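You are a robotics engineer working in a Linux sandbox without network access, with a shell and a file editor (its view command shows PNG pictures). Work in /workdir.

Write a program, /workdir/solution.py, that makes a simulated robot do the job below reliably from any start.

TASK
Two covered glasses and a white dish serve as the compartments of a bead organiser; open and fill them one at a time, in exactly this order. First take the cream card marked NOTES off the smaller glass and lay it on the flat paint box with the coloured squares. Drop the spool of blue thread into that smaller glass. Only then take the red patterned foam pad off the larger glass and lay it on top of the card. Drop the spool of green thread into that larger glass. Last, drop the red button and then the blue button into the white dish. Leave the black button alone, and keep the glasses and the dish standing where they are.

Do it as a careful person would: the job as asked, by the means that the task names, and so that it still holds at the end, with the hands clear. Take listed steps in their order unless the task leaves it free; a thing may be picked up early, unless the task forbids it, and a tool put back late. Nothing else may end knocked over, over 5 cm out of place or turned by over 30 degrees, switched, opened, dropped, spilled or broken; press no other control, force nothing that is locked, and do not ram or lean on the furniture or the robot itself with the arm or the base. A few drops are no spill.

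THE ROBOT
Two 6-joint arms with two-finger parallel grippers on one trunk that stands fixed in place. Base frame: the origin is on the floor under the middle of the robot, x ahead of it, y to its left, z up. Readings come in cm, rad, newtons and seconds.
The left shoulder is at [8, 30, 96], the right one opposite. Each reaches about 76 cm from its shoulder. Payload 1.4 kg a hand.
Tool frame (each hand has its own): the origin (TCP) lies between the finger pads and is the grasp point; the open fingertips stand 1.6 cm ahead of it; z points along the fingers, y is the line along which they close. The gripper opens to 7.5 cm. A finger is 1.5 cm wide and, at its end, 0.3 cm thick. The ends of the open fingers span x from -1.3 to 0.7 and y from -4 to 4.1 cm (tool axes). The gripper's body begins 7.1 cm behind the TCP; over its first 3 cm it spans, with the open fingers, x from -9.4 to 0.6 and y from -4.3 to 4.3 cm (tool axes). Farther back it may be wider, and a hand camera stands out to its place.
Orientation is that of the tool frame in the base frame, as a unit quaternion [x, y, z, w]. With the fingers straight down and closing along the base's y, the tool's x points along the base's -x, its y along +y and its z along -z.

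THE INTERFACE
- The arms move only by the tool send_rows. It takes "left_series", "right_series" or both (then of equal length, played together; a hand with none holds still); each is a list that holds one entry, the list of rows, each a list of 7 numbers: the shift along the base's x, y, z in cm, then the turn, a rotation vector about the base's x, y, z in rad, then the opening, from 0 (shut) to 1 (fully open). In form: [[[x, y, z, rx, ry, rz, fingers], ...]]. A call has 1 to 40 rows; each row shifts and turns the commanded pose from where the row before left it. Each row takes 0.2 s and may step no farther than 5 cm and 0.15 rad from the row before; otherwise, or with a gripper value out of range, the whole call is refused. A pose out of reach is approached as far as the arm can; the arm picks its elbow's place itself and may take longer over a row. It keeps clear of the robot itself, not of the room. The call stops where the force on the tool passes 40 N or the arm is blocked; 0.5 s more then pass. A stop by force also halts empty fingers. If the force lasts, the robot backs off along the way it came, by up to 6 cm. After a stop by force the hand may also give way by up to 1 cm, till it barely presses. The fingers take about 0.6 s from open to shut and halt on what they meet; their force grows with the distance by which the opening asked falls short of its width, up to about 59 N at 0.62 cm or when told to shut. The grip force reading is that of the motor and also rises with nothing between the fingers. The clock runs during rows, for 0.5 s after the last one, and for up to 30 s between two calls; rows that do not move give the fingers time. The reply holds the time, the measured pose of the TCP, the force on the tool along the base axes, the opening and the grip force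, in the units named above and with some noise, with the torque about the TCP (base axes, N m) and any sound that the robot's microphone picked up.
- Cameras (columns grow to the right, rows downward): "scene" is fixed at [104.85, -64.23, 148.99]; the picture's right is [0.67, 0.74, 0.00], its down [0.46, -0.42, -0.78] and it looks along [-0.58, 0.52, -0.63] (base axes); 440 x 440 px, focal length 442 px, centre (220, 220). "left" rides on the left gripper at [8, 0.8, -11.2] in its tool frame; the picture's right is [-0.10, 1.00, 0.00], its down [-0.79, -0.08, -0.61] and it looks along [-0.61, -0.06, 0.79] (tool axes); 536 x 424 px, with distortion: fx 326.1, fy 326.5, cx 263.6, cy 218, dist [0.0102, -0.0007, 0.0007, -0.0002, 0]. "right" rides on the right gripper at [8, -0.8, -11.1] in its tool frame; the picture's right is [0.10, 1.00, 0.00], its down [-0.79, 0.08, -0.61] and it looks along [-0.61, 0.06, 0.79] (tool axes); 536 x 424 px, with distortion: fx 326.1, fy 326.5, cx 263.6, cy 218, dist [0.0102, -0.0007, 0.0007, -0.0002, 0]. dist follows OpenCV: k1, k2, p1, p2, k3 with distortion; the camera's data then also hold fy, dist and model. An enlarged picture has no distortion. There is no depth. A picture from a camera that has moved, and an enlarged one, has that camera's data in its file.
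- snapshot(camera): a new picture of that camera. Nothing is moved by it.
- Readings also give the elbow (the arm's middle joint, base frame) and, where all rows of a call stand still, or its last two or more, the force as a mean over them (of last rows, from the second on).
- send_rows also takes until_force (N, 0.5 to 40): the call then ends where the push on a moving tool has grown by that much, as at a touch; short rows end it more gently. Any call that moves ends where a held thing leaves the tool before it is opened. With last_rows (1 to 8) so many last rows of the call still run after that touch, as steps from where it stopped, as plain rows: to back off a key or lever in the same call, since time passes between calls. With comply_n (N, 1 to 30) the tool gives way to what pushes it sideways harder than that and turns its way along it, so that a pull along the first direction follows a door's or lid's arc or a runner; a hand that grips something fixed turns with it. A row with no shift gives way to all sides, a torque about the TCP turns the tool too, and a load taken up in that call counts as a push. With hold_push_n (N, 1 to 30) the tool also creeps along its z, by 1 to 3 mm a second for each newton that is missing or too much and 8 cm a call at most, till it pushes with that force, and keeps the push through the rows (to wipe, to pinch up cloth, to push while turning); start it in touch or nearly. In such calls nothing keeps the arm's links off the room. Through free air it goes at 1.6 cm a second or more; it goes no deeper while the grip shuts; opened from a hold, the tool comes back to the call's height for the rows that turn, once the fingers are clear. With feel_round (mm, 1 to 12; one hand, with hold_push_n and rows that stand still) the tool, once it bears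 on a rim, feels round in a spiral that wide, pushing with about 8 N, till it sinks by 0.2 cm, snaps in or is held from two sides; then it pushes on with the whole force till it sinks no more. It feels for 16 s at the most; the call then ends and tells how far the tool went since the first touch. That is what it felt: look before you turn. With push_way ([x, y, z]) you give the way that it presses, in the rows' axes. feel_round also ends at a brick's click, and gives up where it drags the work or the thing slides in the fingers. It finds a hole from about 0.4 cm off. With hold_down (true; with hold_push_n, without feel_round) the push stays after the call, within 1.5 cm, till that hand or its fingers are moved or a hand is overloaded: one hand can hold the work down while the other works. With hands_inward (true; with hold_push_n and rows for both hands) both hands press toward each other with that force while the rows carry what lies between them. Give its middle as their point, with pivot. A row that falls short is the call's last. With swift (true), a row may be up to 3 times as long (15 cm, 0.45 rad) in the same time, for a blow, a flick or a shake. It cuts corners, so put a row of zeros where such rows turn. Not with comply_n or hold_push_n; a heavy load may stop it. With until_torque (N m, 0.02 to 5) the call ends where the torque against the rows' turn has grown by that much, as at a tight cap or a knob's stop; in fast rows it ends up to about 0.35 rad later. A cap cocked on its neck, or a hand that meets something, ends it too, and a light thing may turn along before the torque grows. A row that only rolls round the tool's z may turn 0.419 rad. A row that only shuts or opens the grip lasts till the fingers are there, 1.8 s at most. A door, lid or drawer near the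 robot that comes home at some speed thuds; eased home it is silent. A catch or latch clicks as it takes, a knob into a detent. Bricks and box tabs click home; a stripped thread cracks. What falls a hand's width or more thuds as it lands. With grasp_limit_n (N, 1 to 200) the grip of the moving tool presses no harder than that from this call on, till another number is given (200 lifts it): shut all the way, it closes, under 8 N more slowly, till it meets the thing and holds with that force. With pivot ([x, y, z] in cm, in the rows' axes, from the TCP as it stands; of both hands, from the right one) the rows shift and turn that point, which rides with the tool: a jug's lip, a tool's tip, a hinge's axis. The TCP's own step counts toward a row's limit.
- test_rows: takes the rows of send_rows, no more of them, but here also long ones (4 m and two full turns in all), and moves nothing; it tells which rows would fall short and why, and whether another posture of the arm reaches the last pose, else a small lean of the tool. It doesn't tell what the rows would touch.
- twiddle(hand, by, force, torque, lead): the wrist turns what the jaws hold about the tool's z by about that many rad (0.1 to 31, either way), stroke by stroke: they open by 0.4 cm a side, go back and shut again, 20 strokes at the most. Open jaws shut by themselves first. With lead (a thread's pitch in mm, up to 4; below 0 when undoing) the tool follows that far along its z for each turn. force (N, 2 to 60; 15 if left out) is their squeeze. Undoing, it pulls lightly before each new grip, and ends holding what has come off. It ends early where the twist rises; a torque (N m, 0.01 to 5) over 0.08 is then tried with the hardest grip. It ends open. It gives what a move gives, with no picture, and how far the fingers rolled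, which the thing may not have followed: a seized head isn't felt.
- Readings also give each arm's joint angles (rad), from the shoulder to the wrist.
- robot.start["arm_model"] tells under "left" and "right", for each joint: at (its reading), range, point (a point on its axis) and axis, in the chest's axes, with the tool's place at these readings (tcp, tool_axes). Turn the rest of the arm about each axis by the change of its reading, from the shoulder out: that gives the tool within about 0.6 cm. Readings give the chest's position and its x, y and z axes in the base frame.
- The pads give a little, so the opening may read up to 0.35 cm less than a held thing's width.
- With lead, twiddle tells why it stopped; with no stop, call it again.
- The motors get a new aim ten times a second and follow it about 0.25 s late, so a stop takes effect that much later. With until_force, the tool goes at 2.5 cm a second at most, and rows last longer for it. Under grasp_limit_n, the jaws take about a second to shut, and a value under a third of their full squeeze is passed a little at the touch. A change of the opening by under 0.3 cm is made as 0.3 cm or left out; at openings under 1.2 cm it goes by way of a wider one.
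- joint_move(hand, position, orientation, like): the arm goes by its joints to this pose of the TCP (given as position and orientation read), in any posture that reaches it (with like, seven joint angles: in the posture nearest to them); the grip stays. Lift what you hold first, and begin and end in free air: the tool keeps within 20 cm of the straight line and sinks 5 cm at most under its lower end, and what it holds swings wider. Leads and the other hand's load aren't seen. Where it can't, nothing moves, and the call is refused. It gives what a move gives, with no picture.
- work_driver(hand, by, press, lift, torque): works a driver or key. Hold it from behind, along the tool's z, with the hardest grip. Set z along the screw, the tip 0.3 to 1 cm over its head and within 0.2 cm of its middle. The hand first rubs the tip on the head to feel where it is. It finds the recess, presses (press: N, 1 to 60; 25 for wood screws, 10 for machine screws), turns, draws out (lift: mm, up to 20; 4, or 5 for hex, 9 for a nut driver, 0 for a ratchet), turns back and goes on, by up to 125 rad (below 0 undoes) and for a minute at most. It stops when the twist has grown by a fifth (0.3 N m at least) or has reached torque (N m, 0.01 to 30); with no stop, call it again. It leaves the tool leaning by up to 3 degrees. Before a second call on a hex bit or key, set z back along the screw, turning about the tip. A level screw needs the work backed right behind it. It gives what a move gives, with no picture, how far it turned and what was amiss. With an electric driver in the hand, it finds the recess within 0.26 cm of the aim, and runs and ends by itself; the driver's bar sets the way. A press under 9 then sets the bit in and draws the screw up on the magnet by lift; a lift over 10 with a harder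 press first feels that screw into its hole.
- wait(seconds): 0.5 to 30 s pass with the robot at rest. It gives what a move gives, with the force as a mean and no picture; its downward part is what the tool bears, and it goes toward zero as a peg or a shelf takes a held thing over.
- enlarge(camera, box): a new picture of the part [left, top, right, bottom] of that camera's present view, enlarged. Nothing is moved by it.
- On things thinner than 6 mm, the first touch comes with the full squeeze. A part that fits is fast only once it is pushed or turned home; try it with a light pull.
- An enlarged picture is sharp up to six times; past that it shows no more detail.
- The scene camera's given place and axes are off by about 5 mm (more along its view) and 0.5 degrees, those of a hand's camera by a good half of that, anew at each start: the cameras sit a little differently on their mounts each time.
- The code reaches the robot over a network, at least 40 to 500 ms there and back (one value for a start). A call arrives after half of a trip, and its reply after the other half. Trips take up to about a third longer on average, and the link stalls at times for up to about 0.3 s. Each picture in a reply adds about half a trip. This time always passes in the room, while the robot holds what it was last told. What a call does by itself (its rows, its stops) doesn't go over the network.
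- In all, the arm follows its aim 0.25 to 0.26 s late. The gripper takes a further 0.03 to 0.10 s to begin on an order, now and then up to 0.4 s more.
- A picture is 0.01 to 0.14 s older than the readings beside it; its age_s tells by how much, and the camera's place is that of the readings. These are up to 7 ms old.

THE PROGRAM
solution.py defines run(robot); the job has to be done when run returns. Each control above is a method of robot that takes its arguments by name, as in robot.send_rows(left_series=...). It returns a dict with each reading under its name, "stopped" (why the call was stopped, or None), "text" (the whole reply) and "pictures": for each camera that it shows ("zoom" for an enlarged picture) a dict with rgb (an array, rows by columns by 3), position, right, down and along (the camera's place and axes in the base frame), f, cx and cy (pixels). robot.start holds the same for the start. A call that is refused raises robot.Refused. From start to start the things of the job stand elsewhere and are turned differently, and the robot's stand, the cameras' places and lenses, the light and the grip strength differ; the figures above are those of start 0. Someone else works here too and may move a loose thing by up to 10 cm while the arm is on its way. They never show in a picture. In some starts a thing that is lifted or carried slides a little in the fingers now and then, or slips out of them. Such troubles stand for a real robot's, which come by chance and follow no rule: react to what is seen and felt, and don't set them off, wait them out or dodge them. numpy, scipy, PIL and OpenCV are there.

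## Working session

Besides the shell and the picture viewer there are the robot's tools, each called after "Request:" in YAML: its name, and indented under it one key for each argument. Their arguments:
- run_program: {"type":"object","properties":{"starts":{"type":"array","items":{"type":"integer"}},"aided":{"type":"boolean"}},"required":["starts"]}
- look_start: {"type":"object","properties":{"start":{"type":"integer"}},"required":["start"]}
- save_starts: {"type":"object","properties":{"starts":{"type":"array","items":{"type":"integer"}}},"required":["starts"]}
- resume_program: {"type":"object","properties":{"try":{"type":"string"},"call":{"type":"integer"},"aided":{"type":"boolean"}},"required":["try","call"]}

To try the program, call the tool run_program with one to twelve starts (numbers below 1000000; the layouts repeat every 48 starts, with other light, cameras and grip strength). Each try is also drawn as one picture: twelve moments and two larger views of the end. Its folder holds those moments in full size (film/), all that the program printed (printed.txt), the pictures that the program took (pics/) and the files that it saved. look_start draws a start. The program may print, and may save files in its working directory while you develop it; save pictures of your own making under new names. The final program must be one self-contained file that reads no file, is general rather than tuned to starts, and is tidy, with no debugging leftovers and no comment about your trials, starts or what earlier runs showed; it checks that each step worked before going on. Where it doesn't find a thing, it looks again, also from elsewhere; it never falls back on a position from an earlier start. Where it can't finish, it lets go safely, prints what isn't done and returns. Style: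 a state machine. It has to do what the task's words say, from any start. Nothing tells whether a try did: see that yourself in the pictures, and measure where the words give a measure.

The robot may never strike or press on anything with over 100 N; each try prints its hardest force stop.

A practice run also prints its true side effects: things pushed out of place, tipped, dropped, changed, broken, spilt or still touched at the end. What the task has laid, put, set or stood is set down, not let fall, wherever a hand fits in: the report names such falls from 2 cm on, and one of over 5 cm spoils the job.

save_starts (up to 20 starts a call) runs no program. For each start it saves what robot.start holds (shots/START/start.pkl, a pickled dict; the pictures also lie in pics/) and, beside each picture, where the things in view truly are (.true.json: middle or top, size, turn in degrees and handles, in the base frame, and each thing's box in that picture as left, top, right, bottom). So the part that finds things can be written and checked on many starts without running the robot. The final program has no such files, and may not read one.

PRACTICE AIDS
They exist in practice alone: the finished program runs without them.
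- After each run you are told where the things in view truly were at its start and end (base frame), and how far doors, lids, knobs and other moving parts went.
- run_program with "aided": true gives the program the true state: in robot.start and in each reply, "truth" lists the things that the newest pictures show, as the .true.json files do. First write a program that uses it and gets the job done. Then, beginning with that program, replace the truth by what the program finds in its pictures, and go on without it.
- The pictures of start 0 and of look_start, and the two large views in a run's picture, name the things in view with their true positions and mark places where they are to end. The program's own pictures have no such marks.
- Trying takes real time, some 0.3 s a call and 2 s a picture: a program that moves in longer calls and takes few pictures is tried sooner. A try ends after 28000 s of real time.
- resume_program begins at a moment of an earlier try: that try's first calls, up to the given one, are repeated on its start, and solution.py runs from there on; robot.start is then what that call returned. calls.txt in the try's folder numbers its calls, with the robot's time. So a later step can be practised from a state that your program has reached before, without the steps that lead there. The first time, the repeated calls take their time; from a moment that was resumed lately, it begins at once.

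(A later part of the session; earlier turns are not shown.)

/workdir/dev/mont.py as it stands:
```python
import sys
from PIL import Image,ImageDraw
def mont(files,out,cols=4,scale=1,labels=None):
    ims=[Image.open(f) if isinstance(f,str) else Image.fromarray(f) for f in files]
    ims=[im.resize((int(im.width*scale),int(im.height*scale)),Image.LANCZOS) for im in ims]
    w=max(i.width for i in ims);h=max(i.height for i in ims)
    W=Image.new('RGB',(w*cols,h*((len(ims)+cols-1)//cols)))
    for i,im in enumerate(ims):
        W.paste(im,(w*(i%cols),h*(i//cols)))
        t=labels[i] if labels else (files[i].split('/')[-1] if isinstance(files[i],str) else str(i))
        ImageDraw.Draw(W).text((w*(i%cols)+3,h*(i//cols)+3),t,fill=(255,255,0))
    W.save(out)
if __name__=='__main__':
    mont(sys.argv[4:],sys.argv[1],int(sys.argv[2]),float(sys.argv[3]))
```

```bash
cd /workdir && grep -v '^\s*$' runs/020_start2024/printed.txt | cut -c1-260 | tail -70; sed -n '140,160p' runs/020_start2024/calls.txt | cut -c1-260
```

```text
#119 t=311 APPROACH red button right [ 25.98 -37.14  99.88] gap 7.5 0.2
   #121 saw ['red button'] corr [-0.    0.07 -0.01]
#121 t=316 GRASP red button right [ 38.76 -46.13  88.46] gap 4.6 0.0
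   #122 glide err [0.06 0.04 0.16] tilt 87 F [-2.1, 1.2, 0.7] gap 4.6
   #123 saw ['red button'] corr [0.   0.08 0.01]
   #124 glide err [ 0.15 -0.13  0.13] tilt 90 F [-3.4, 1.0, 1.7] gap 4.6
   #125 glide err [ 0.11 -0.14  0.61] tilt 90 F [1.4, 0.3, 3.8] gap 4.6
   #127 glide err [ 0.26  0.07 -0.  ] tilt 84 F [3.8, -1.6, -1.6] gap 2.08
#128 t=331 CARRY red button right [ 38.8  -46.02  85.5 ] gap 2.06 22.7
   #130 saw ['white dish'] corr [-0.05 -0.19 -0.13]
#130 t=335 RELEASE red button right [ 57.14 -54.32  87.64] gap 2.06 22.5
   #131 glide err [-0.16 -0.11 -0.25] tilt 66 F [6.0, -3.3, 0.5] gap 2.06
   #132 glide err [ 0.07  0.14 -0.23] tilt 70 F [7.3, -3.1, 1.6] gap 2.06
   #136 glide err [ 0.03 -0.   -0.23] tilt 66 F [8.0, -3.5, 0.4] gap 2.86
#136 t=346 VERIFY red button right [ 56.93 -54.01  87.27] gap 2.86 0.0
   #138 saw ['white dish'] corr [ 0.05 -0.02 -0.01]
   area 3.2
#138 t=352 LOCATE blue button right [ 55.48 -48.14  94.58] gap 7.5 0.0
#138 t=352 PLAN blue button right [ 55.48 -48.14  94.58] gap 7.5 0.0
#139 t=357 APPROACH blue button right [ 26.12 -37.08  99.96] gap 7.5 0.0
   #141 saw ['blue button'] corr [-0.15 -0.17 -0.13]
#141 t=363 GRASP blue button right [ 37.65 -11.64  88.18] gap 4.6 0.0
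   #142 glide err [ 0.07 -0.06  0.19] tilt 87 F [-2.8, -3.0, 1.2] gap 4.6
   #143 saw ['blue button'] corr [-0.08 -0.17 -0.07]
   #147 glide err [-0.11 -0.02  0.12] tilt 90 F [-3.6, -2.2, 0.2] gap 4.6
   #148 glide err [0.   0.01 0.63] tilt 90 F [0.3, -1.0, 5.2] gap 4.6
   #150 glide err [ 0.16 -0.05 -0.09] tilt 84 F [3.6, 1.5, -1.4] gap 2.1
#151 t=382 CARRY blue button right [ 37.94 -11.55  85.48] gap 2.06 21.0
   #152 stopped in row 12 (right hand): the held thing left the tool; the commanded pose is now the measured one ['stopped in row 12 (right hand): the held thing left the tool; the commanded pose is now the measured one']
Setback in CARRY: the load slipped out of the fingers
#152 t=386 RECOVER blue button right [ 46.57 -21.18  97.87] gap 0.0 32.7
#152 t=386 LOCATE blue button right [ 46.57 -21.18  97.87] gap 0.0 32.7
   #154 saw ['foam pad', 'larger glass'] corr [-0.02  0.07  0.02]
   #154 DISCOVER blue button (array([ 45.23, -18.89,  80.  ]), 'Shape', None)
   #154 saw ['foam pad', 'blue button', 'larger glass'] corr [-0.01  0.01  0.01]
#154 t=390 PLAN blue button right [ 41.4  -18.39 102.19] gap 7.5 0.0
#155 t=397 APPROACH blue button right [ 25.94 -37.17 100.17] gap 7.5 0.0
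   #157 saw ['larger glass'] corr [ 0.02 -0.1   0.04]
Setback in APPROACH: the blue button is not seen where it was
#157 t=404 RECOVER blue button right [ 45.5  -18.85  88.5 ] gap 4.64 0.0
#157 t=404 LOCATE blue button right [ 45.5  -18.85  88.5 ] gap 4.64 0.0
   #159 saw ['foam pad', 'blue button', 'larger glass'] corr [-0.05  0.09  0.04]
#159 t=408 PLAN blue button right [ 39.48 -16.33 102.48] gap 7.5 0.0
#160 t=414 APPROACH blue button right [ 25.92 -37.13 100.23] gap 7.5 0.1
   #162 saw ['larger glass'] corr [-0.02 -0.05  0.  ]
#162 t=421 GRASP blue button right [ 45.48 -18.99  88.53] gap 4.5 0.1
   #163 glide err [-0.16 -0.08  0.17] tilt 88 F [-2.8, -1.1, 0.9] gap 4.5
   #164 saw [] corr [0. 0. 0.]
   #166 glide err [-0.17  0.09  0.08] tilt 90 F [-3.3, -1.9, 0.5] gap 4.5
   #167 glide err [-0.07  0.1   0.55] tilt 90 F [0.9, 1.8, 5.8] gap 4.5
   #169 glide err [-0.06 -0.08 -0.12] tilt 84 F [5.4, 1.3, -0.9] gap 2.1
#170 t=437 CARRY blue button right [ 45.14 -18.92  85.46] gap 2.08 22.6
   #172 saw ['white dish'] corr [-0.01  0.08 -0.12]
#172 t=445 RELEASE blue button right [ 56.9  -52.02  87.47] gap 2.08 21.9
   #173 glide err [-0.04 -0.08 -0.06] tilt 66 F [-7.1, 3.3, -2.0] gap 2.08
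   #174 glide err [ 0.28 -0.09  0.57] tilt 70 F [-0.9, 0.1, 1.1] gap 2.08
   #179 glide err [-0.08 -0.03 -0.53] tilt 66 F [6.9, -3.0, 0.4] gap 2.88
#179 t=458 VERIFY blue button right [ 56.73 -52.12  86.96] gap 2.88 0.1
   #181 saw ['white dish'] corr [ 0.06 -0.09  0.08]
   area 3.4
#181 t=463 REVIEW  right [ 54.49 -49.82  95.05] gap 7.48 0.1
   #183 saw ['foam pad', 'black button', 'smaller glass'] corr [ 0.   -0.05 -0.21]
   area 9.1
   #185 saw ['foam pad'] corr [-0.14  0.25 -0.03]
   #187 saw ['larger glass'] corr [-0.01  0.12 -0.01]
   area 7.3
   #189 saw ['white dish'] corr [ 0.09  0.13 -0.01]
   area 3.5
#189 t=478 FINISH  right [ 54.76 -48.5   94.85] gap 7.48 0.1
END t=483 calls 191 cpu 53
140 363.0 s send_rows
141 363.4 s snapshot
142 367.1 s send_rows
143 367.4 s snapshot
144 368.9 s send_rows
145 370.1 s send_rows
146 371.4 s send_rows
147 373.5 s send_rows
148 375.1 s send_rows
149 378.1 s send_rows
150 380.6 s send_rows
151 381.8 s send_rows
152 385.8 s send_rows
153 390.4 s send_rows
154 390.7 s snapshot
155 396.8 s send_rows
156 403.9 s send_rows
157 404.2 s snapshot
158 407.5 s send_rows
159 407.8 s snapshot
160 413.7 s send_rows
```

View /workdir/runs/020_start2025/film.png

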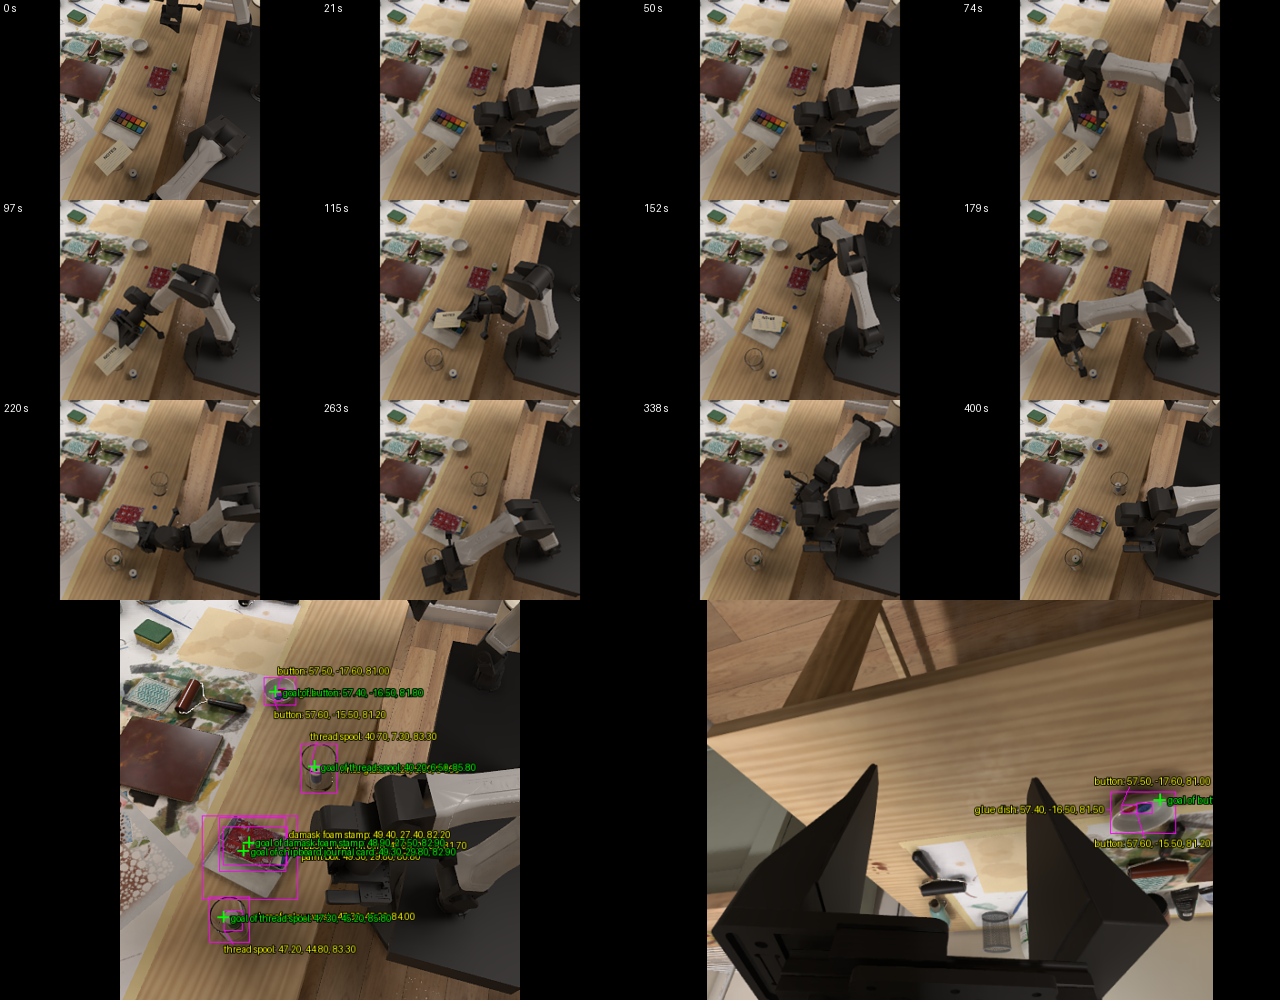

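```bash
cd /workdir && ls runs/020_start2025/pics | tail -8; grep -v '^\s*$' runs/020_start2025/printed.txt | grep -E "^#|area" | cut -c1-120 | head -60; cat dev/show.py | head -30
```

```text
200_left.json
200_left.png
202_left.json
202_left.png
204_left.json
204_left.png
206_left.json
206_left.png
#0 t=0 START card left [21.75 61.66 89.2 ] gap 7.52 0.1
#2 t=4 SURVEY card left [24.46 65.96 97.89] gap 7.52 0.0
#36 t=74 LOCATE card left [ 42.77  38.8  103.32] gap 7.52 0.0
#36 t=74 PLAN card left [ 42.77  38.8  103.32] gap 7.52 0.0
#37 t=84 APPROACH card left [ 23.6   37.13 100.44] gap 7.52 0.0
#39 t=91 GRASP card left [43.33 37.   97.3 ] gap 3.4 0.1
#45 t=105 CARRY card left [45.43 40.82 94.97] gap 0.16 23.5
#47 t=109 RELEASE card left [41.15 26.4  92.31] gap 0.16 22.9
#54 t=124 VERIFY card left [40.03 26.22 89.63] gap 3.16 0.1
#56 t=127 LOCATE blue spool left [45.36 27.02 94.  ] gap 7.44 0.1
#56 t=127 PLAN blue spool left [45.36 27.02 94.  ] gap 7.44 0.1
#57 t=132 APPROACH blue spool left [ 23.92  36.97 100.35] gap 7.44 0.1
#59 t=144 GRASP blue spool left [36.97 -6.84 92.65] gap 5.36 0.0
#70 t=161 CARRY blue spool left [36.72 -6.4  87.21] gap 2.56 21.1
#72 t=170 RELEASE blue spool left [47.19 45.66 94.35] gap 2.6 21.9
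#76 t=179 VERIFY blue spool left [47.31 45.65 94.3 ] gap 3.48 0.0
   area 7.7
#78 t=182 LOCATE foam pad left [45.24 42.78 97.71] gap 7.48 0.0
#78 t=182 PLAN foam pad left [45.24 42.78 97.71] gap 7.48 0.0
#79 t=187 APPROACH foam pad left [ 23.67  37.11 100.4 ] gap 7.48 0.0
#81 t=197 GRASP foam pad left [43.29 15.69 99.28] gap 3.96 0.0
#90 t=214 CARRY foam pad left [43.49 11.36 97.79] gap 0.44 21.0
#92 t=220 RELEASE foam pad left [41.5  31.64 92.71] gap 0.44 21.0
#99 t=234 VERIFY foam pad left [40.57 31.75 90.15] gap 3.84 0.0
#101 t=237 LOCATE green spool left [46.41 32.22 95.12] gap 7.52 0.0
#101 t=237 PLAN green spool left [46.41 32.22 95.12] gap 7.52 0.0
#102 t=242 APPROACH green spool left [ 23.67  36.99 100.48] gap 7.52 0.1
#104 t=250 GRASP green spool left [39.84 47.57 92.31] gap 5.28 0.0
#111 t=263 CARRY green spool left [39.68 48.   87.64] gap 2.64 21.7
#113 t=271 RELEASE green spool left [40.21  6.22 95.86] gap 2.64 21.6
#120 t=284 VERIFY green spool left [40.19  6.43 95.65] gap 3.52 0.0
   area 7.7
#122 t=286 LOCATE red button left [42.28 11.91 97.5 ] gap 7.52 0.0
#122 t=286 PLAN red button left [42.28 11.91 97.5 ] gap 7.52 0.0
#123 t=290 APPROACH red button right [ 23.43 -35.95 100.06] gap 7.52 0.0
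#125 t=297 GRASP red button right [51.07 -4.99 88.49] gap 4.52 0.1
#133 t=310 CARRY red button right [50.55 -4.88 85.2 ] gap 2.08 21.8
#135 t=313 RELEASE red button right [ 56.61 -16.94  86.73] gap 2.08 21.6
#139 t=321 VERIFY red button right [ 57.04 -16.92  86.97] gap 2.88 0.1
   area 3.4
#141 t=324 LOCATE blue button right [ 56.49 -20.    95.25] gap 7.44 0.0
#141 t=324 PLAN blue button right [ 56.49 -20.    95.25] gap 7.44 0.0
#142 t=328 APPROACH blue button right [ 24.9  -36.18 100.23] gap 7.44 0.1
#144 t=338 GRASP blue button right [39.72 16.41 88.49] gap 4.76 0.0
#153 t=353 CARRY blue button right [39.67 16.28 85.26] gap 2.08 21.6
#156 t=368 RELEASE blue button right [ 57.58 -15.34  88.12] gap 2.08 21.2
#160 t=376 VERIFY blue button right [ 57.3  -15.42  87.16] gap 2.88 0.0
   area 3.8
#162 t=378 REVIEW  right [ 56.23 -19.68  95.47] gap 7.48 0.1
   area 8.0
   area 7.5
   area 4.1
#171 t=394 FINISH  right [ 24.75 -36.04 100.31] gap 7.48 0.2
"""show.py cols scale run:call,call ..."""
from dv import *
ims=[];lab=[]
for a in sys.argv[3:]:
    k,N=a.split(':');L=load(k)
    for i in map(int,N.split(',')): ims.append((255*(pic(L[i][2])['rgb']/255.)**.75).astype('u1'));lab.append(f'{k}:{i}')
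mont(ims,'/workdir/pics/a.png',int(sys.argv[1]),float(sys.argv[2]),lab)
```

```bash
cd /workdir/dev && sed -n 1,30p dv.py | cut -c1-200; (ulimit -v 3500000; timeout 100 python show.py 2 1.0 020_start2025:78,122)
```

```text
"""offline helpers around dev/sol.py"""
import os;os.environ['OPENBLAS_NUM_THREADS']='1'
import sys;sys.path.insert(0,'/workdir/dev')
import pickle,time,json,glob
import sol
from sol import *
from mont import mont
np.set_printoptions(precision=2,suppress=True,linewidth=170)
def named(truth):
    T=[t for t in truth if 'size' in t];out={}
    for nm,names in(('thread spool',('green spool','blue spool')),('button',('red button','blue button','black button'))):
        L=sorted([t for t in T if t['name']==nm],key=lambda t:t['centre'][1])
        if len(L)==len(names): out.update(zip(names,L))
    for t in T:
        k={'chipboard journal card':'card','paint box':'paint box','damask foam stamp':'foam pad','glue dish':'white dish','glass of colour wash':'smaller glass','rinse glass':'larger glass'}.get(t['n
        if k: out[k]=t
    return {k:(np.r_[t['centre'][:2],t['foot_top_z'][0]],turn(2,np.radians(t['yaw']+90*(k=='foam pad')))) for k,t in out.items()}
def draw(world,view,g=0.7):
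    im=(255*(view.image/255.)**g*(0.6+0.4*view.free[...,None])).astype('u1').copy()
    for t in world.placed:
        if view.camera.local(t.pos)[2]<2: continue
        P=t.hull if not t.shape.rims else place(*t.pose,np.vstack([p[1] for p in t.shape.outline((view.camera.pos-t.pos)@t.frame.rot)]))
        for u in view.camera.project(P):
            if abs(u).max()<2000: cv2.circle(im,tuple(np.rint(u).astype(int).tolist()),1,(255,0,255),-1)
    for f,m in world.sightings:
        if m.camera is view.camera:
            for u in m.edges[:,5:]: cv2.circle(im,tuple(np.rint(u).astype(int).tolist()),1,(0,255,0),-1)
    return im
def rundir(key):
    return sorted(glob.glob(f'/workdir/runs/{key}' if '_' in str(key) else f'/workdir/runs/*_start{key}'))[-1]
```

View /workdir/pics/a.png

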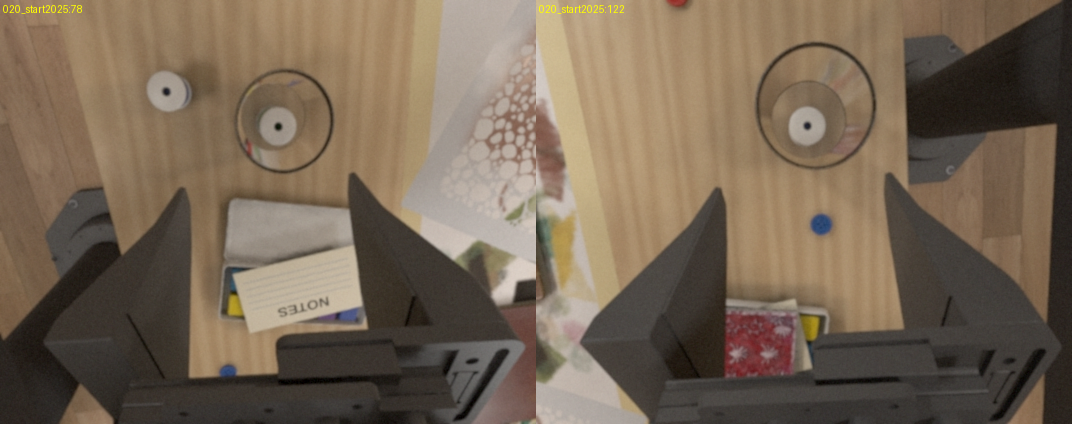

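```bash
cd /workdir/dev && sed -n '57,66p;102,110p' ../runs/020_start2025/calls.txt; (ulimit -v 3500000; timeout 100 python show.py 2 1.2 020_start2025:59,72,104,113)
```

```text
57 132.2 s send_rows
58 143.5 s send_rows
59 143.5 s snapshot
60 146.8 s send_rows
61 146.8 s snapshot
62 147.9 s send_rows
63 148.9 s send_rows
64 149.9 s send_rows
65 152.1 s send_rows
66 153.0 s send_rows
102 242.0 s send_rows
103 249.6 s send_rows
104 249.6 s snapshot
105 253.0 s send_rows
106 253.1 s snapshot
107 255.4 s send_rows
108 256.8 s send_rows
109 259.9 s send_rows
110 262.3 s send_rows
```

View /workdir/pics/a.png

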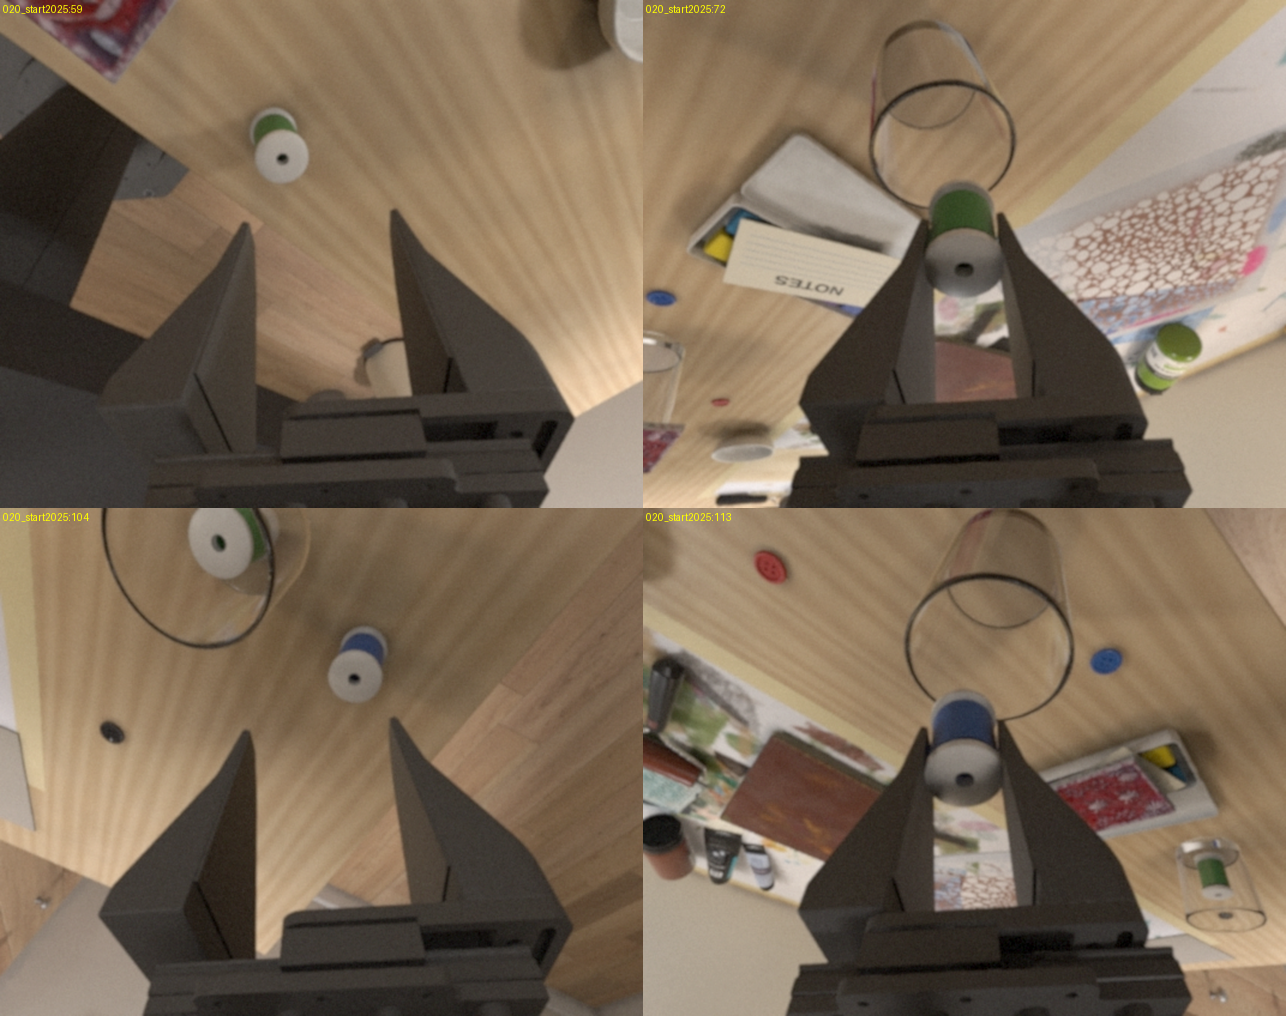

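```bash
cd /workdir; ls dev/src; wc -l dev/src/*; cat dev/src/2_*.py
```

```text
1_geometry.py
2_things.py
3_vision.py
4_world.py
5_planning.py
6_control.py
7_job.py
  221 dev/src/1_geometry.py
  194 dev/src/2_things.py
  243 dev/src/3_vision.py
  351 dev/src/4_world.py
  309 dev/src/5_planning.py
  172 dev/src/6_control.py
  304 dev/src/7_job.py
 1794 total
# ---------------------------------------------------------------------------------------------
# What the things look like
# ---------------------------------------------------------------------------------------------

# log(red / green), log(blue / green) and log brightness, each relative to the table's wood in the
# same picture, and by how much a thin line is darker than its surroundings.
Hue = collections.namedtuple("Hue", "r b light line")
WOOD = np.array([0.21, -0.33, 4.6])


def tint(red, blue):
    """A colour test for one hue, at any strength from about half of the given one."""
    strength = np.hypot(red, blue)

    def test(h):
        along = (h.r * red + h.b * blue) / strength
        across = np.abs(h.r * blue - h.b * red) / strength
        return ramp(along / strength, 0.35, 0.6) * ramp(across / np.maximum(along, 0.05), 0.3, 0.15)
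    return test


PAN_TINTS = {(0, 0): (-0.88, 0.56), (1, 0): (-0.84, -0.16), (2, 0): (-0.48, -0.75),
             (3, 0): (0.19, -0.41), (0, 1): (-0.03, -1.27), (1, 1): (0.38, -0.72),
             (2, 1): (1.02, 0.15), (3, 1): (0.83, 0.54), (4, 1): (0.27, 1.02),
             (5, 1): (-0.42, 0.96)}

# Each colour test rates a hue from 0 to 1.
COLOURS = {
    "wood": lambda h: (ramp(np.hypot(h.r - 0.02, 0.75 * (h.b + 0.03)), 0.16, 0.08)
                       * ramp(h.light, -1.1, -0.8)),
    "white": lambda h: ramp(np.hypot(h.r + 0.18, h.b - 0.29), 0.2, 0.1) * ramp(h.light, -0.6, -0.3),
    "cream": lambda h: (ramp(np.hypot(h.r + 0.135, h.b - 0.135), 0.115, 0.055)
                        * ramp(h.light, -0.5, -0.2)),
    "red": lambda h: ramp(h.r, 0.14, 0.45) * ramp(h.b, -0.45, -0.25),
    "blue": lambda h: ramp(h.b - h.r, 0.55, 0.8) * ramp(h.b, 0.3, 0.42) * ramp(h.r, 0, -0.15),
    "green": lambda h: ramp(h.r, -0.2, -0.45) * ramp(h.b, 0.1, -0.1),
    "black": lambda h: ramp(np.hypot(h.r + 0.1, h.b - 0.18), 0.4, 0.25) * ramp(h.light, -0.4, -0.8),
    "dark": lambda h: ramp(h.light, -0.15, -0.5),
    "line": lambda h: ramp(h.line, 0.12, 0.3),
    "damask": lambda h: ramp(h.r, -0.05, 0.15) * ramp(h.b, 0.1, 0.22) * ramp(h.b, 0.8, 0.6),
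    "rosy": lambda h: ramp(h.r + h.b, 0.14, 0.3) * ramp(h.b, 0.1, 0.22) * ramp(h.r, -0.15, -0.05),
    **{pan: tint(*hue) for pan, hue in PAN_TINTS.items()},
}
PATTERNED = ("rosy",)
WALL = 0.25
THREAD = 1.22


@dataclass(eq=False)
class Shape:
    """An upright box or cylinder in a local frame whose origin is the middle of its underside.

    marks: (colour, height, points, weight), where a colour is expected or, if negative, is not.
    rims: (colour, points, normals, low, high), the upright walls that make its outline.
    floor: the height of the inner floor, if it is a vessel.
    """
    half: tuple
    height: float
    marks: list = ()
    rims: list = ()
    yaws: range = range(1)
    round: bool = False
    floor: float = None
    sunken_rims: bool = False
    thread: str = None

    @property
    def radius(self):
        return self.half[0] if self.round else np.hypot(*self.half)

    @property
    def width(self):
        """What the fingers close on: a cover's thickness, or another thing's girth."""
        return self.height if self.flat else 2 * self.half[1]

    @property
    def flat(self):
        return self.half[1] > 4 * self.height

    def hull(self):
        points = circle(self.radius, 12)[0] if self.round else patch(*self.half, 5, 5)
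        return np.vstack([at_height(points, 0.0), at_height(points, self.height)])

    def distance(self, points):
        """The signed distance of local points from the solid."""
        if self.round:
            out = length(points[..., :2])[..., None] - self.radius
            if self.floor:
                out = np.abs(out + WALL / 2) - WALL / 2
        else:
            out = np.abs(points[..., :2]) - self.half
        out = np.concatenate([out, np.abs(points[..., 2:] - self.height / 2) - self.height / 2], -1)
        return length(np.maximum(out, 0)) + np.minimum(out.max(-1), 0)

    def outline(self, eye):
        """The (colour, points, tangents) of the edges that show from a local point of view."""
        parts = []
        for colour, points, normals, low, high in self.rims:
            near = ((eye[:2] - points) * normals).sum(1) > 0
            shown = ~(near & self.sunken_rims)
            tangents = at_height(normals[:, ::-1] * [-1, 1], 0.0)
            parts.append((colour, at_height(points, np.where(near, low, high))[shown],
                          tangents[shown]))
        if self.thread and length(eye[:2]) > 0.3 * eye[2]:
            for side in (-1, 1):
                angle = np.arctan2(eye[1], eye[0]) + side * np.arccos(THREAD / length(eye[:2]))
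                points = np.tile(THREAD * np.array([np.cos(angle), np.sin(angle)]), (5, 1))
                parts.append((self.thread, at_height(points, np.linspace(0.7, 2.8, 5)),
                              np.tile(side * UP, (5, 1))))
        return [part for part in parts if len(part[1])]


class LyingSpool(Shape):
    """A spool on its side, with its axis along the local x; its outline is that of the thread."""

    def outline(self, eye):
        axle = self.half[1] * UP
        across = (eye - axle) * [0, 1, 1]
        facing, parts = THREAD * unit(across), []
        for side, end in zip((-1, 1), np.outer((-1, 1), [1.0, 0.0, 0.0])):
            flank = turn(0, side * np.arccos(min(THREAD / length(across), 1))) @ facing
            arc = turn(0, np.linspace(-0.8, 0.8, 6)) @ facing
            parts += [(self.thread, axle + flank + np.linspace(-1.3 * end, 1.3 * end, 8),
                       np.tile(end, (8, 1))),
                      (self.thread, axle + arc + 1.75 * end, unit(np.cross(arc, end)))]
        return parts


def pan_middle(column, row):
    return np.array([-6.25 + 2.5 * column, -1.8 - 3.1 * row])


def spool_shapes(colour):
    """A spool standing, and on its side."""
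    return [Shape((1.4, 1.4), 4.3, round=True, thread=colour,
                  marks=[("white", 4.3, circle(1.0, 12)[0], 0.5),
                         ("white", 4.3, circle(2.1, 12)[0], -0.3),
                         (colour, 1.5, circle(0.6, 6)[0], 0.5)],
                  rims=[("white", *circle(1.4, 24), 3.9, 4.3)]),
            LyingSpool((2.15, 1.4), 2.8, yaws=range(0, 180, 15), thread=colour,
                       marks=[(colour, 1.8, patch(1.4, 0.8, 4, 3), 0.7),
                              (colour, 1.8, rectangle(2.6, 1.8, 1.0)[0], -0.7),
                              ("white", 2.3, patch(2.0, 0.6, 2, 3), 0.4)])]


def button_shape(colour):
    return Shape((1.1, 1.1), 0.4, round=True,
                 marks=[(colour, 0.3, np.vstack([circle(0.8, 12)[0], circle(0.4, 4)[0]]), 0.85),
                        (colour, 0.3, circle(1.7, 16)[0], -0.7),
                        ("wood", 0.3, circle(1.9, 16)[0], 0.2)],
                 rims=[(colour, *circle(1.07, 24), 0.1, 0.3)])


def glass_shape(radius, height):
    return Shape((radius, radius), height, round=True, floor=1.15,
                 marks=[("line", height - 0.1, circle(radius + out, 36)[0], weight)
                        for out, weight in ((-0.1, 2.0), (-0.8, -1.0), (0.6, -1.0))],
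                 rims=[("line", *circle(radius, 40), height - 0.15, height - 0.05)])


CARD = Shape((6.35, 3.8), 0.2, yaws=range(0, 180, 10),
             marks=[("cream", 0.2, rectangle(5.8, 3.25, 1.3)[0], 0.75),
                    ("line", 0.2, patch(2.2, 2.4, 12, 2), 0.8),
                    ("cream", 0.2, rectangle(7.0, 4.45, 1.5)[0], -0.8)],
             rims=[("cream", *rectangle(6.35, 3.8, 0.6), 0.0, 0.2)])
PAD = Shape((5.85, 4.4), 0.8, yaws=range(0, 180, 10),
            marks=[("damask", 0.8, patch(5.1, 3.7, 6, 5), 1.1),
                   ("damask", 0.8, rectangle(6.7, 5.2, 1.5)[0], -0.8)],
            rims=[("rosy", *rectangle(5.82, 4.37, 0.6, 0.6), 0.8, 0.8)])
PAINT_BOX = Shape((8.25, 6.7), 1.6, yaws=range(0, 360, 6), sunken_rims=True,
                  marks=[(pan, 1.2, pan_middle(*pan) + patch(0.5, 0.6, 2, 2), 0.1)
                         for pan in PAN_TINTS],
                  rims=[(pan, pan_middle(*pan) + points, normals, 1.2, 1.2) for pan in PAN_TINTS
                        for points, normals in [rectangle(1.025, 1.25, 0.8, 0.55)]])
DISH = Shape((4.25, 4.25), 3.0, round=True, floor=0.8,
             marks=[("white", 2.9, np.vstack([circle(3.7, 20)[0], circle(2.0, 8)[0]]), 1.0),
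                    ("white", 2.9, circle(5.0, 24)[0], -0.8)],
             rims=[("white", *circle(4.2, 40), 2.75, 2.95)])

# The edges of a finger that its own camera sees against the table: (x, depth of the finger, z).
FINGER_EDGES = np.array([[(0.6, 1.5, -3.15), (0.6, 0.72, -1.2)],
                         [(0.6, 0.72, -1.2), (0.55, 0.25, 1.5)],
                         [(0.55, 0.0, 1.55), (-0.55, 0.0, 1.55)],
                         [(-0.55, 0.0, 1.55), (-1.95, 0.0, 0.0)],
                         [(-1.95, 0.0, 0.0), (-3.7, 0.07, -2.0)]])


def finger_outline(gap):
    """The fingers' edges in the tool frame, in the form of Shape.outline."""
    shares = np.linspace(0.15, 0.85, 5)[:, None]
    return [("dark", start + shares * (end - start), np.tile(side * unit(end - start), (5, 1)))
            for side in (-1, 1)
            for start, end in (FINGER_EDGES + [0, gap / 2, 0]) * [1, side, 1]]
```

```bash
cd /workdir && cat dev/src/3_*.py
```

```text
# ---------------------------------------------------------------------------------------------
# Vision
# ---------------------------------------------------------------------------------------------

class Unknowns:
    """Small corrections that are fitted to the pictures, with their spread before any picture."""

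    def __init__(self, spread):
        self.spread = np.ravel(spread).astype(float)
        self.value = np.zeros(len(self.spread))


class Frame:
    """A nominal pose, maybe on a carrier, with an unknown shift and turn."""

    def __init__(self, nominal, error, carrier=None):
        self.nominal, self.error, self.carrier = nominal, error, carrier
        self.update()

    def update(self):
        """Works out the pose, and its twist for each unknown that it depends on."""
        pose = (self.nominal[0] + self.error.value[:3],
                from_rotvec(self.error.value[3:]) @ self.nominal[1])
        axes, self.twists = np.eye(3), {}
        if self.carrier:
            self.carrier.update()
            axes, self.twists = self.carrier.rot.T, dict(self.carrier.twists)
            pose = compose((self.carrier.pos, self.carrier.rot), pose)
        self.pos, self.rot = pose
        self.twists[self.error] = free_twists(self.pos, axes)


class Camera(Frame):
    """The pinhole camera of one picture."""

    def __init__(self, picture, nominal, error, carrier=None):
        super().__init__(nominal, error, carrier)
        self.focal = picture["f"]
        self.centre = np.array([picture["cx"], picture["cy"]]) - 0.5

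    def local(self, points):
        return (points - self.pos) @ self.rot

    def project(self, points):
        local = self.local(points)
        return self.centre + self.focal * local[..., :2] / np.maximum(local[..., 2:], 0.01)

    def down_to(self, points, height):
        """Where the lines of sight through the points come down to that height."""
        rays = points - self.pos
        return self.pos + rays * (height - self.pos[2]) / np.minimum(rays[..., 2:], -1e-3)

    def misfit(self, edges, pos, rot):
        """Each edge's distance in pixels from the posed shape, and its slope for a twist of it."""
        points = place(pos, rot, edges[:, :3])
        local, normals = self.local(points), edges[:, 3:5]
        rays = local[:, :2] / local[:, 2:]
        errors = ((self.centre + self.focal * rays - edges[:, 5:]) * normals).sum(1)
        slopes = at_height(normals, -(normals * rays).sum(1)) @ self.rot.T
        slopes *= self.focal / local[:, 2:]
        return errors, np.hstack([slopes, np.cross(points, slopes)])


@dataclass(eq=False)
class Match:
    """An outline fitted to a picture; each edge is (local point, normal, pixel)."""
    camera: Camera
    pos: np.ndarray
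    rot: np.ndarray
    edges: np.ndarray
    quality: float


def sample(image, pixels):
    """The image's values at a grid of pixel positions; zero outside it."""
    return cv2.remap(image, np.clip(pixels, -1e4, 1e4).astype("f4"), None, cv2.INTER_LINEAR)


class View:
    """One picture, freed of distortion, with the convex hulls of some point sets masked out.

    doubt: by about how many cm things may seem higher or lower than they are.
    """

    def __init__(self, picture, camera, hulls, margin, doubt):
        self.camera, self.doubt = camera, doubt
        rgb = np.asarray(picture["rgb"], "u1")
        if "dist" in picture:
            ideal, lens = (np.array([[camera.focal, 0, camera.centre[0]],
                                     [0, focal_y, camera.centre[1]], [0, 0, 1]])
                           for focal_y in (camera.focal, picture["fy"]))
            maps = cv2.initUndistortRectifyMap(lens, np.array(picture["dist"]), None, ideal,
                                               rgb.shape[1::-1], cv2.CV_32FC1)
            rgb = cv2.remap(rgb, *maps, cv2.INTER_CUBIC, borderMode=cv2.BORDER_REPLICATE)
        self.image = cv2.GaussianBlur(rgb.astype("f4"), (0, 0), 0.8)
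        self.free = np.ones(rgb.shape[:2], "f4")
        self.free = self.without(hulls, margin)
        red, green, blue = np.log(self.image + 6).transpose(2, 0, 1)
        self.hues = np.dstack([red - green, blue - green, (red + green + blue) / 3])
        lines = cv2.morphologyEx(green, cv2.MORPH_BLACKHAT, np.ones((11, 11), "u1"))
        self.hues = np.dstack([self.hues - self.wood_hues(), lines]).astype("f4")

    def wood_hues(self):
        """The usual hues of the bare table in this picture."""
        camera = self.camera
        rows, columns = np.mgrid[2:self.free.shape[0]:5, 2:self.free.shape[1]:5].reshape(2, -1)
        rays = at_height((np.column_stack([columns, rows]) - camera.centre) / camera.focal, 1.0)
        points = camera.down_to(place(camera.pos, camera.rot, rays), TABLE)
        hues = cv2.blur(self.hues, (5, 5))[rows, columns]
        wooden = (np.abs(hues[:, :2] - WOOD[:2]) < 0.11).all(1) & (self.free[rows, columns] > 0)
        wooden &= (np.abs(points[:, :2] - WORK_MIDDLE) < WORK_HALF - 8).all(1)
        return np.median(hues[wooden], 0) if wooden.sum() > 50 else WOOD

    def colour(self, name, pixels):
        return COLOURS[name](Hue(*sample(self.hues, pixels).transpose(2, 0, 1))).astype("f4")

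    def without(self, hulls, margin):
        """The mask of free pixels, less those near the convex hulls of some point sets."""
        free = self.free.copy()
        for points in hulls:
            if self.camera.local(points)[:, 2].min() > 1.5:
                corners = cv2.convexHull(np.rint(self.camera.project(points)).astype("i4"))
                cv2.fillConvexPoly(free, corners, 0)
                cv2.polylines(free, [corners], True, 0, 2 * margin + 1)
        return free

    def shown(self, points, free):
        """Which of the points lie on free pixels."""
        return sample(free, self.camera.project(points)[None])[0] > 0.5

    def search(self, shape, level, middle, half, free, step=0.25):
        """The score and pose at which the shape's marks fit best within a level rectangle."""
        area = middle + patch(*np.broadcast_to(half, 2), 25, 75)
        area = area[self.shown(at_height(area, level), free)]
        best = (0.0, None, None)
        if not len(area):
            return best
        cells = np.ceil(np.ptp(area, axis=0) / step).astype(int) + 9
        border = int(max(length(mark[2]).max() for mark in shape.marks) / step) + 2
        indices = np.mgrid[-border:cells[0] + border, -border:cells[1] + border]
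        grid = area.min(0) + step * (np.moveaxis(indices, 0, -1) - 4)
        grid = np.dstack([grid, np.full(grid.shape[:2], level)])
        pixels = {height: self.camera.project(grid + height * UP)
                  for height in {mark[1] for mark in shape.marks}}
        maps = [self.colour(colour, pixels[height]) * sample(free, pixels[height])
                * (weight / len(points)) for colour, height, points, weight in shape.marks]
        for rot in turn(2, np.radians(shape.yaws)):
            scores = np.zeros(cells, "f4")
            for votes, mark in zip(maps, shape.marks):
                for i, j in np.rint(mark[2] @ rot[:2, :2].T / step).astype(int) + border:
                    scores += votes[i:i + cells[0], j:j + cells[1]]
            _, score, _, (j, i) = cv2.minMaxLoc(cv2.GaussianBlur(scores, (0, 0), 0.8))
            if score > best[0]:
                best = score, grid[i + border, j + border].copy(), rot
        return best

    def edges(self, outline, pos, rot, reach, free):
        """The edges found within so many pixels of an outline, and how many could have been."""
        found, visible = [], 0
        steps = np.arange(-reach - 4, reach + 4.1, 0.5)
        falling = np.array([[1.0] * 6 + [0.0] * 3 + [-1.0] * 6]) / 6
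        for colour, points, tangents in outline:
            pixels = self.camera.project(place(pos, rot, points))
            along = self.camera.project(place(pos, rot, points + 0.01 * tangents)) - pixels
            normals = unit(along[:, ::-1] * [-1, 1])
            lines = pixels[:, None] + steps[:, None] * normals[:, None]
            usable = cv2.erode((sample(free, lines) > 0.99).astype("u1"), np.ones((1, 11)))
            rating = self.colour(colour, lines)
            fall = cv2.filter2D(rating, -1, falling) * usable * (np.abs(steps) <= reach)
            clear = fall.max(1) > 0.3
            blends_in = ~clear & (rating.mean(1) > 0.6)
            visible += np.sum(usable[:, len(steps) // 2] & ~blends_in)
            rough = steps[(fall * (1 - 0.3 * (steps / reach) ** 2)).argmax(1)]
            slope = (fall if colour in PATTERNED
                     else length(np.gradient(sample(self.image, lines), axis=1)))
            peak = (slope * np.exp(-0.5 * ((steps - rough[:, None]) / 2.5) ** 2)).argmax(1)
            near = np.clip(peak, 3, len(steps) - 4)[:, None] + np.arange(-3, 4)
            weights = np.take_along_axis(slope, near, 1)
            weights = np.maximum(weights - 0.6 * weights.max(1, keepdims=True), 1e-9)
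            offsets = np.average(steps[near], 1, weights)
            found.append(np.hstack([points, normals, pixels + offsets[:, None] * normals])[clear])
        return np.vstack(found), visible

    def match(self, outline_from, pos, rot, free, within):
        """Fits an outline to the picture, from a pose within so many cm of the true one."""
        camera, moved = self.camera, np.zeros(6)
        pixels_per_cm = camera.focal / max(length(pos - camera.pos), 5)
        tilt = 0.05 * self.doubt
        stiffness = np.diag(1 / np.array([2.0, 2.0, self.doubt, tilt, tilt, 0.2]) ** 2)
        for reach in np.maximum(3, np.rint(np.geomspace(within, 0.12, 4) * pixels_per_cm)):
            outline = outline_from((camera.pos - pos) @ rot)
            edges, visible = self.edges(outline, pos, rot, reach, free)
            if len(edges) < 8:
                return None
            for scale in np.geomspace(reach, max(0.7, reach / 6), 5):
                errors, slopes = camera.misfit(edges, pos, rot)
                slopes = slopes @ free_twists(pos, np.eye(3))
                weights = 1 / ((1 + (errors / scale) ** 2) * max(1, scale / 2)) ** 2
                step = -np.linalg.solve(slopes.T * weights @ slopes + stiffness,
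                                        slopes.T * weights @ errors + stiffness @ moved)
                moved, pos, rot = moved + step, pos + step[:3], from_rotvec(step[3:]) @ rot
        close = np.abs(camera.misfit(edges, pos, rot)[0]) < max(1.2, 0.06 * pixels_per_cm)
        agreement = close.sum() / max(visible, close.sum(), 1)
        coverage = close.sum() / sum(len(part[1]) for part in outline)
        if agreement < 0.6 or coverage < 0.4:
            return None
        return Match(camera, pos, rot, edges[close], agreement * coverage)

    def presence(self, shape, pos, rot, free):
        """From 0 to about 1, how well a posed shape's colours show where they should."""
        total = 0.0
        for colour, height, points, weight in shape.marks:
            points = place(pos, rot, at_height(points, height))
            points = points[self.shown(points, free)]
            if weight > 0 and len(points):
                total += weight * self.colour(colour, self.camera.project(points)[None]).mean()
        return total

    def follow(self, shape, pos, rot, free):
        """The match of a resting shape near a pose, brought to that pose's height."""
        if unit(self.camera.pos - pos)[2] < 0.27:
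            return None
        within = 1.3 if shape.radius > 3 and not shape.sunken_rims else 0.6
        match = self.match(shape.outline, pos, rot, free, within)
        if match and self.presence(shape, match.pos, match.rot, free) > 0.3:
            resting = self.camera.down_to(match.pos, pos[2])
            if length(resting - match.pos) < 0.2 * length(pos - self.camera.pos):
                return replace(match, pos=resting)
        return None

    def find(self, shape, level, middle, half, free):
        """The shape's best match within a level rectangle, if it is a convincing one."""
        score, pos, rot = self.search(shape, level, middle, half, free)
        match = self.follow(shape, pos, rot, free) if score > 0.45 else None
        return match and replace(match, quality=match.quality * score)

    def area_of(self, shape, middle, radius):
        """How many square cm of a level disc show the shape's colours."""
        points = patch(radius, radius, 41, 41)
        pixels = self.camera.project(middle + at_height(points[length(points) < radius], 0.0))[None]
        ratings = [self.colour(colour, pixels) for colour, _, _, weight in shape.marks
                   if weight > 0 and colour != "wood"]
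        return np.pi * radius ** 2 * np.mean(np.max(ratings, 0) * sample(self.free, pixels))
```

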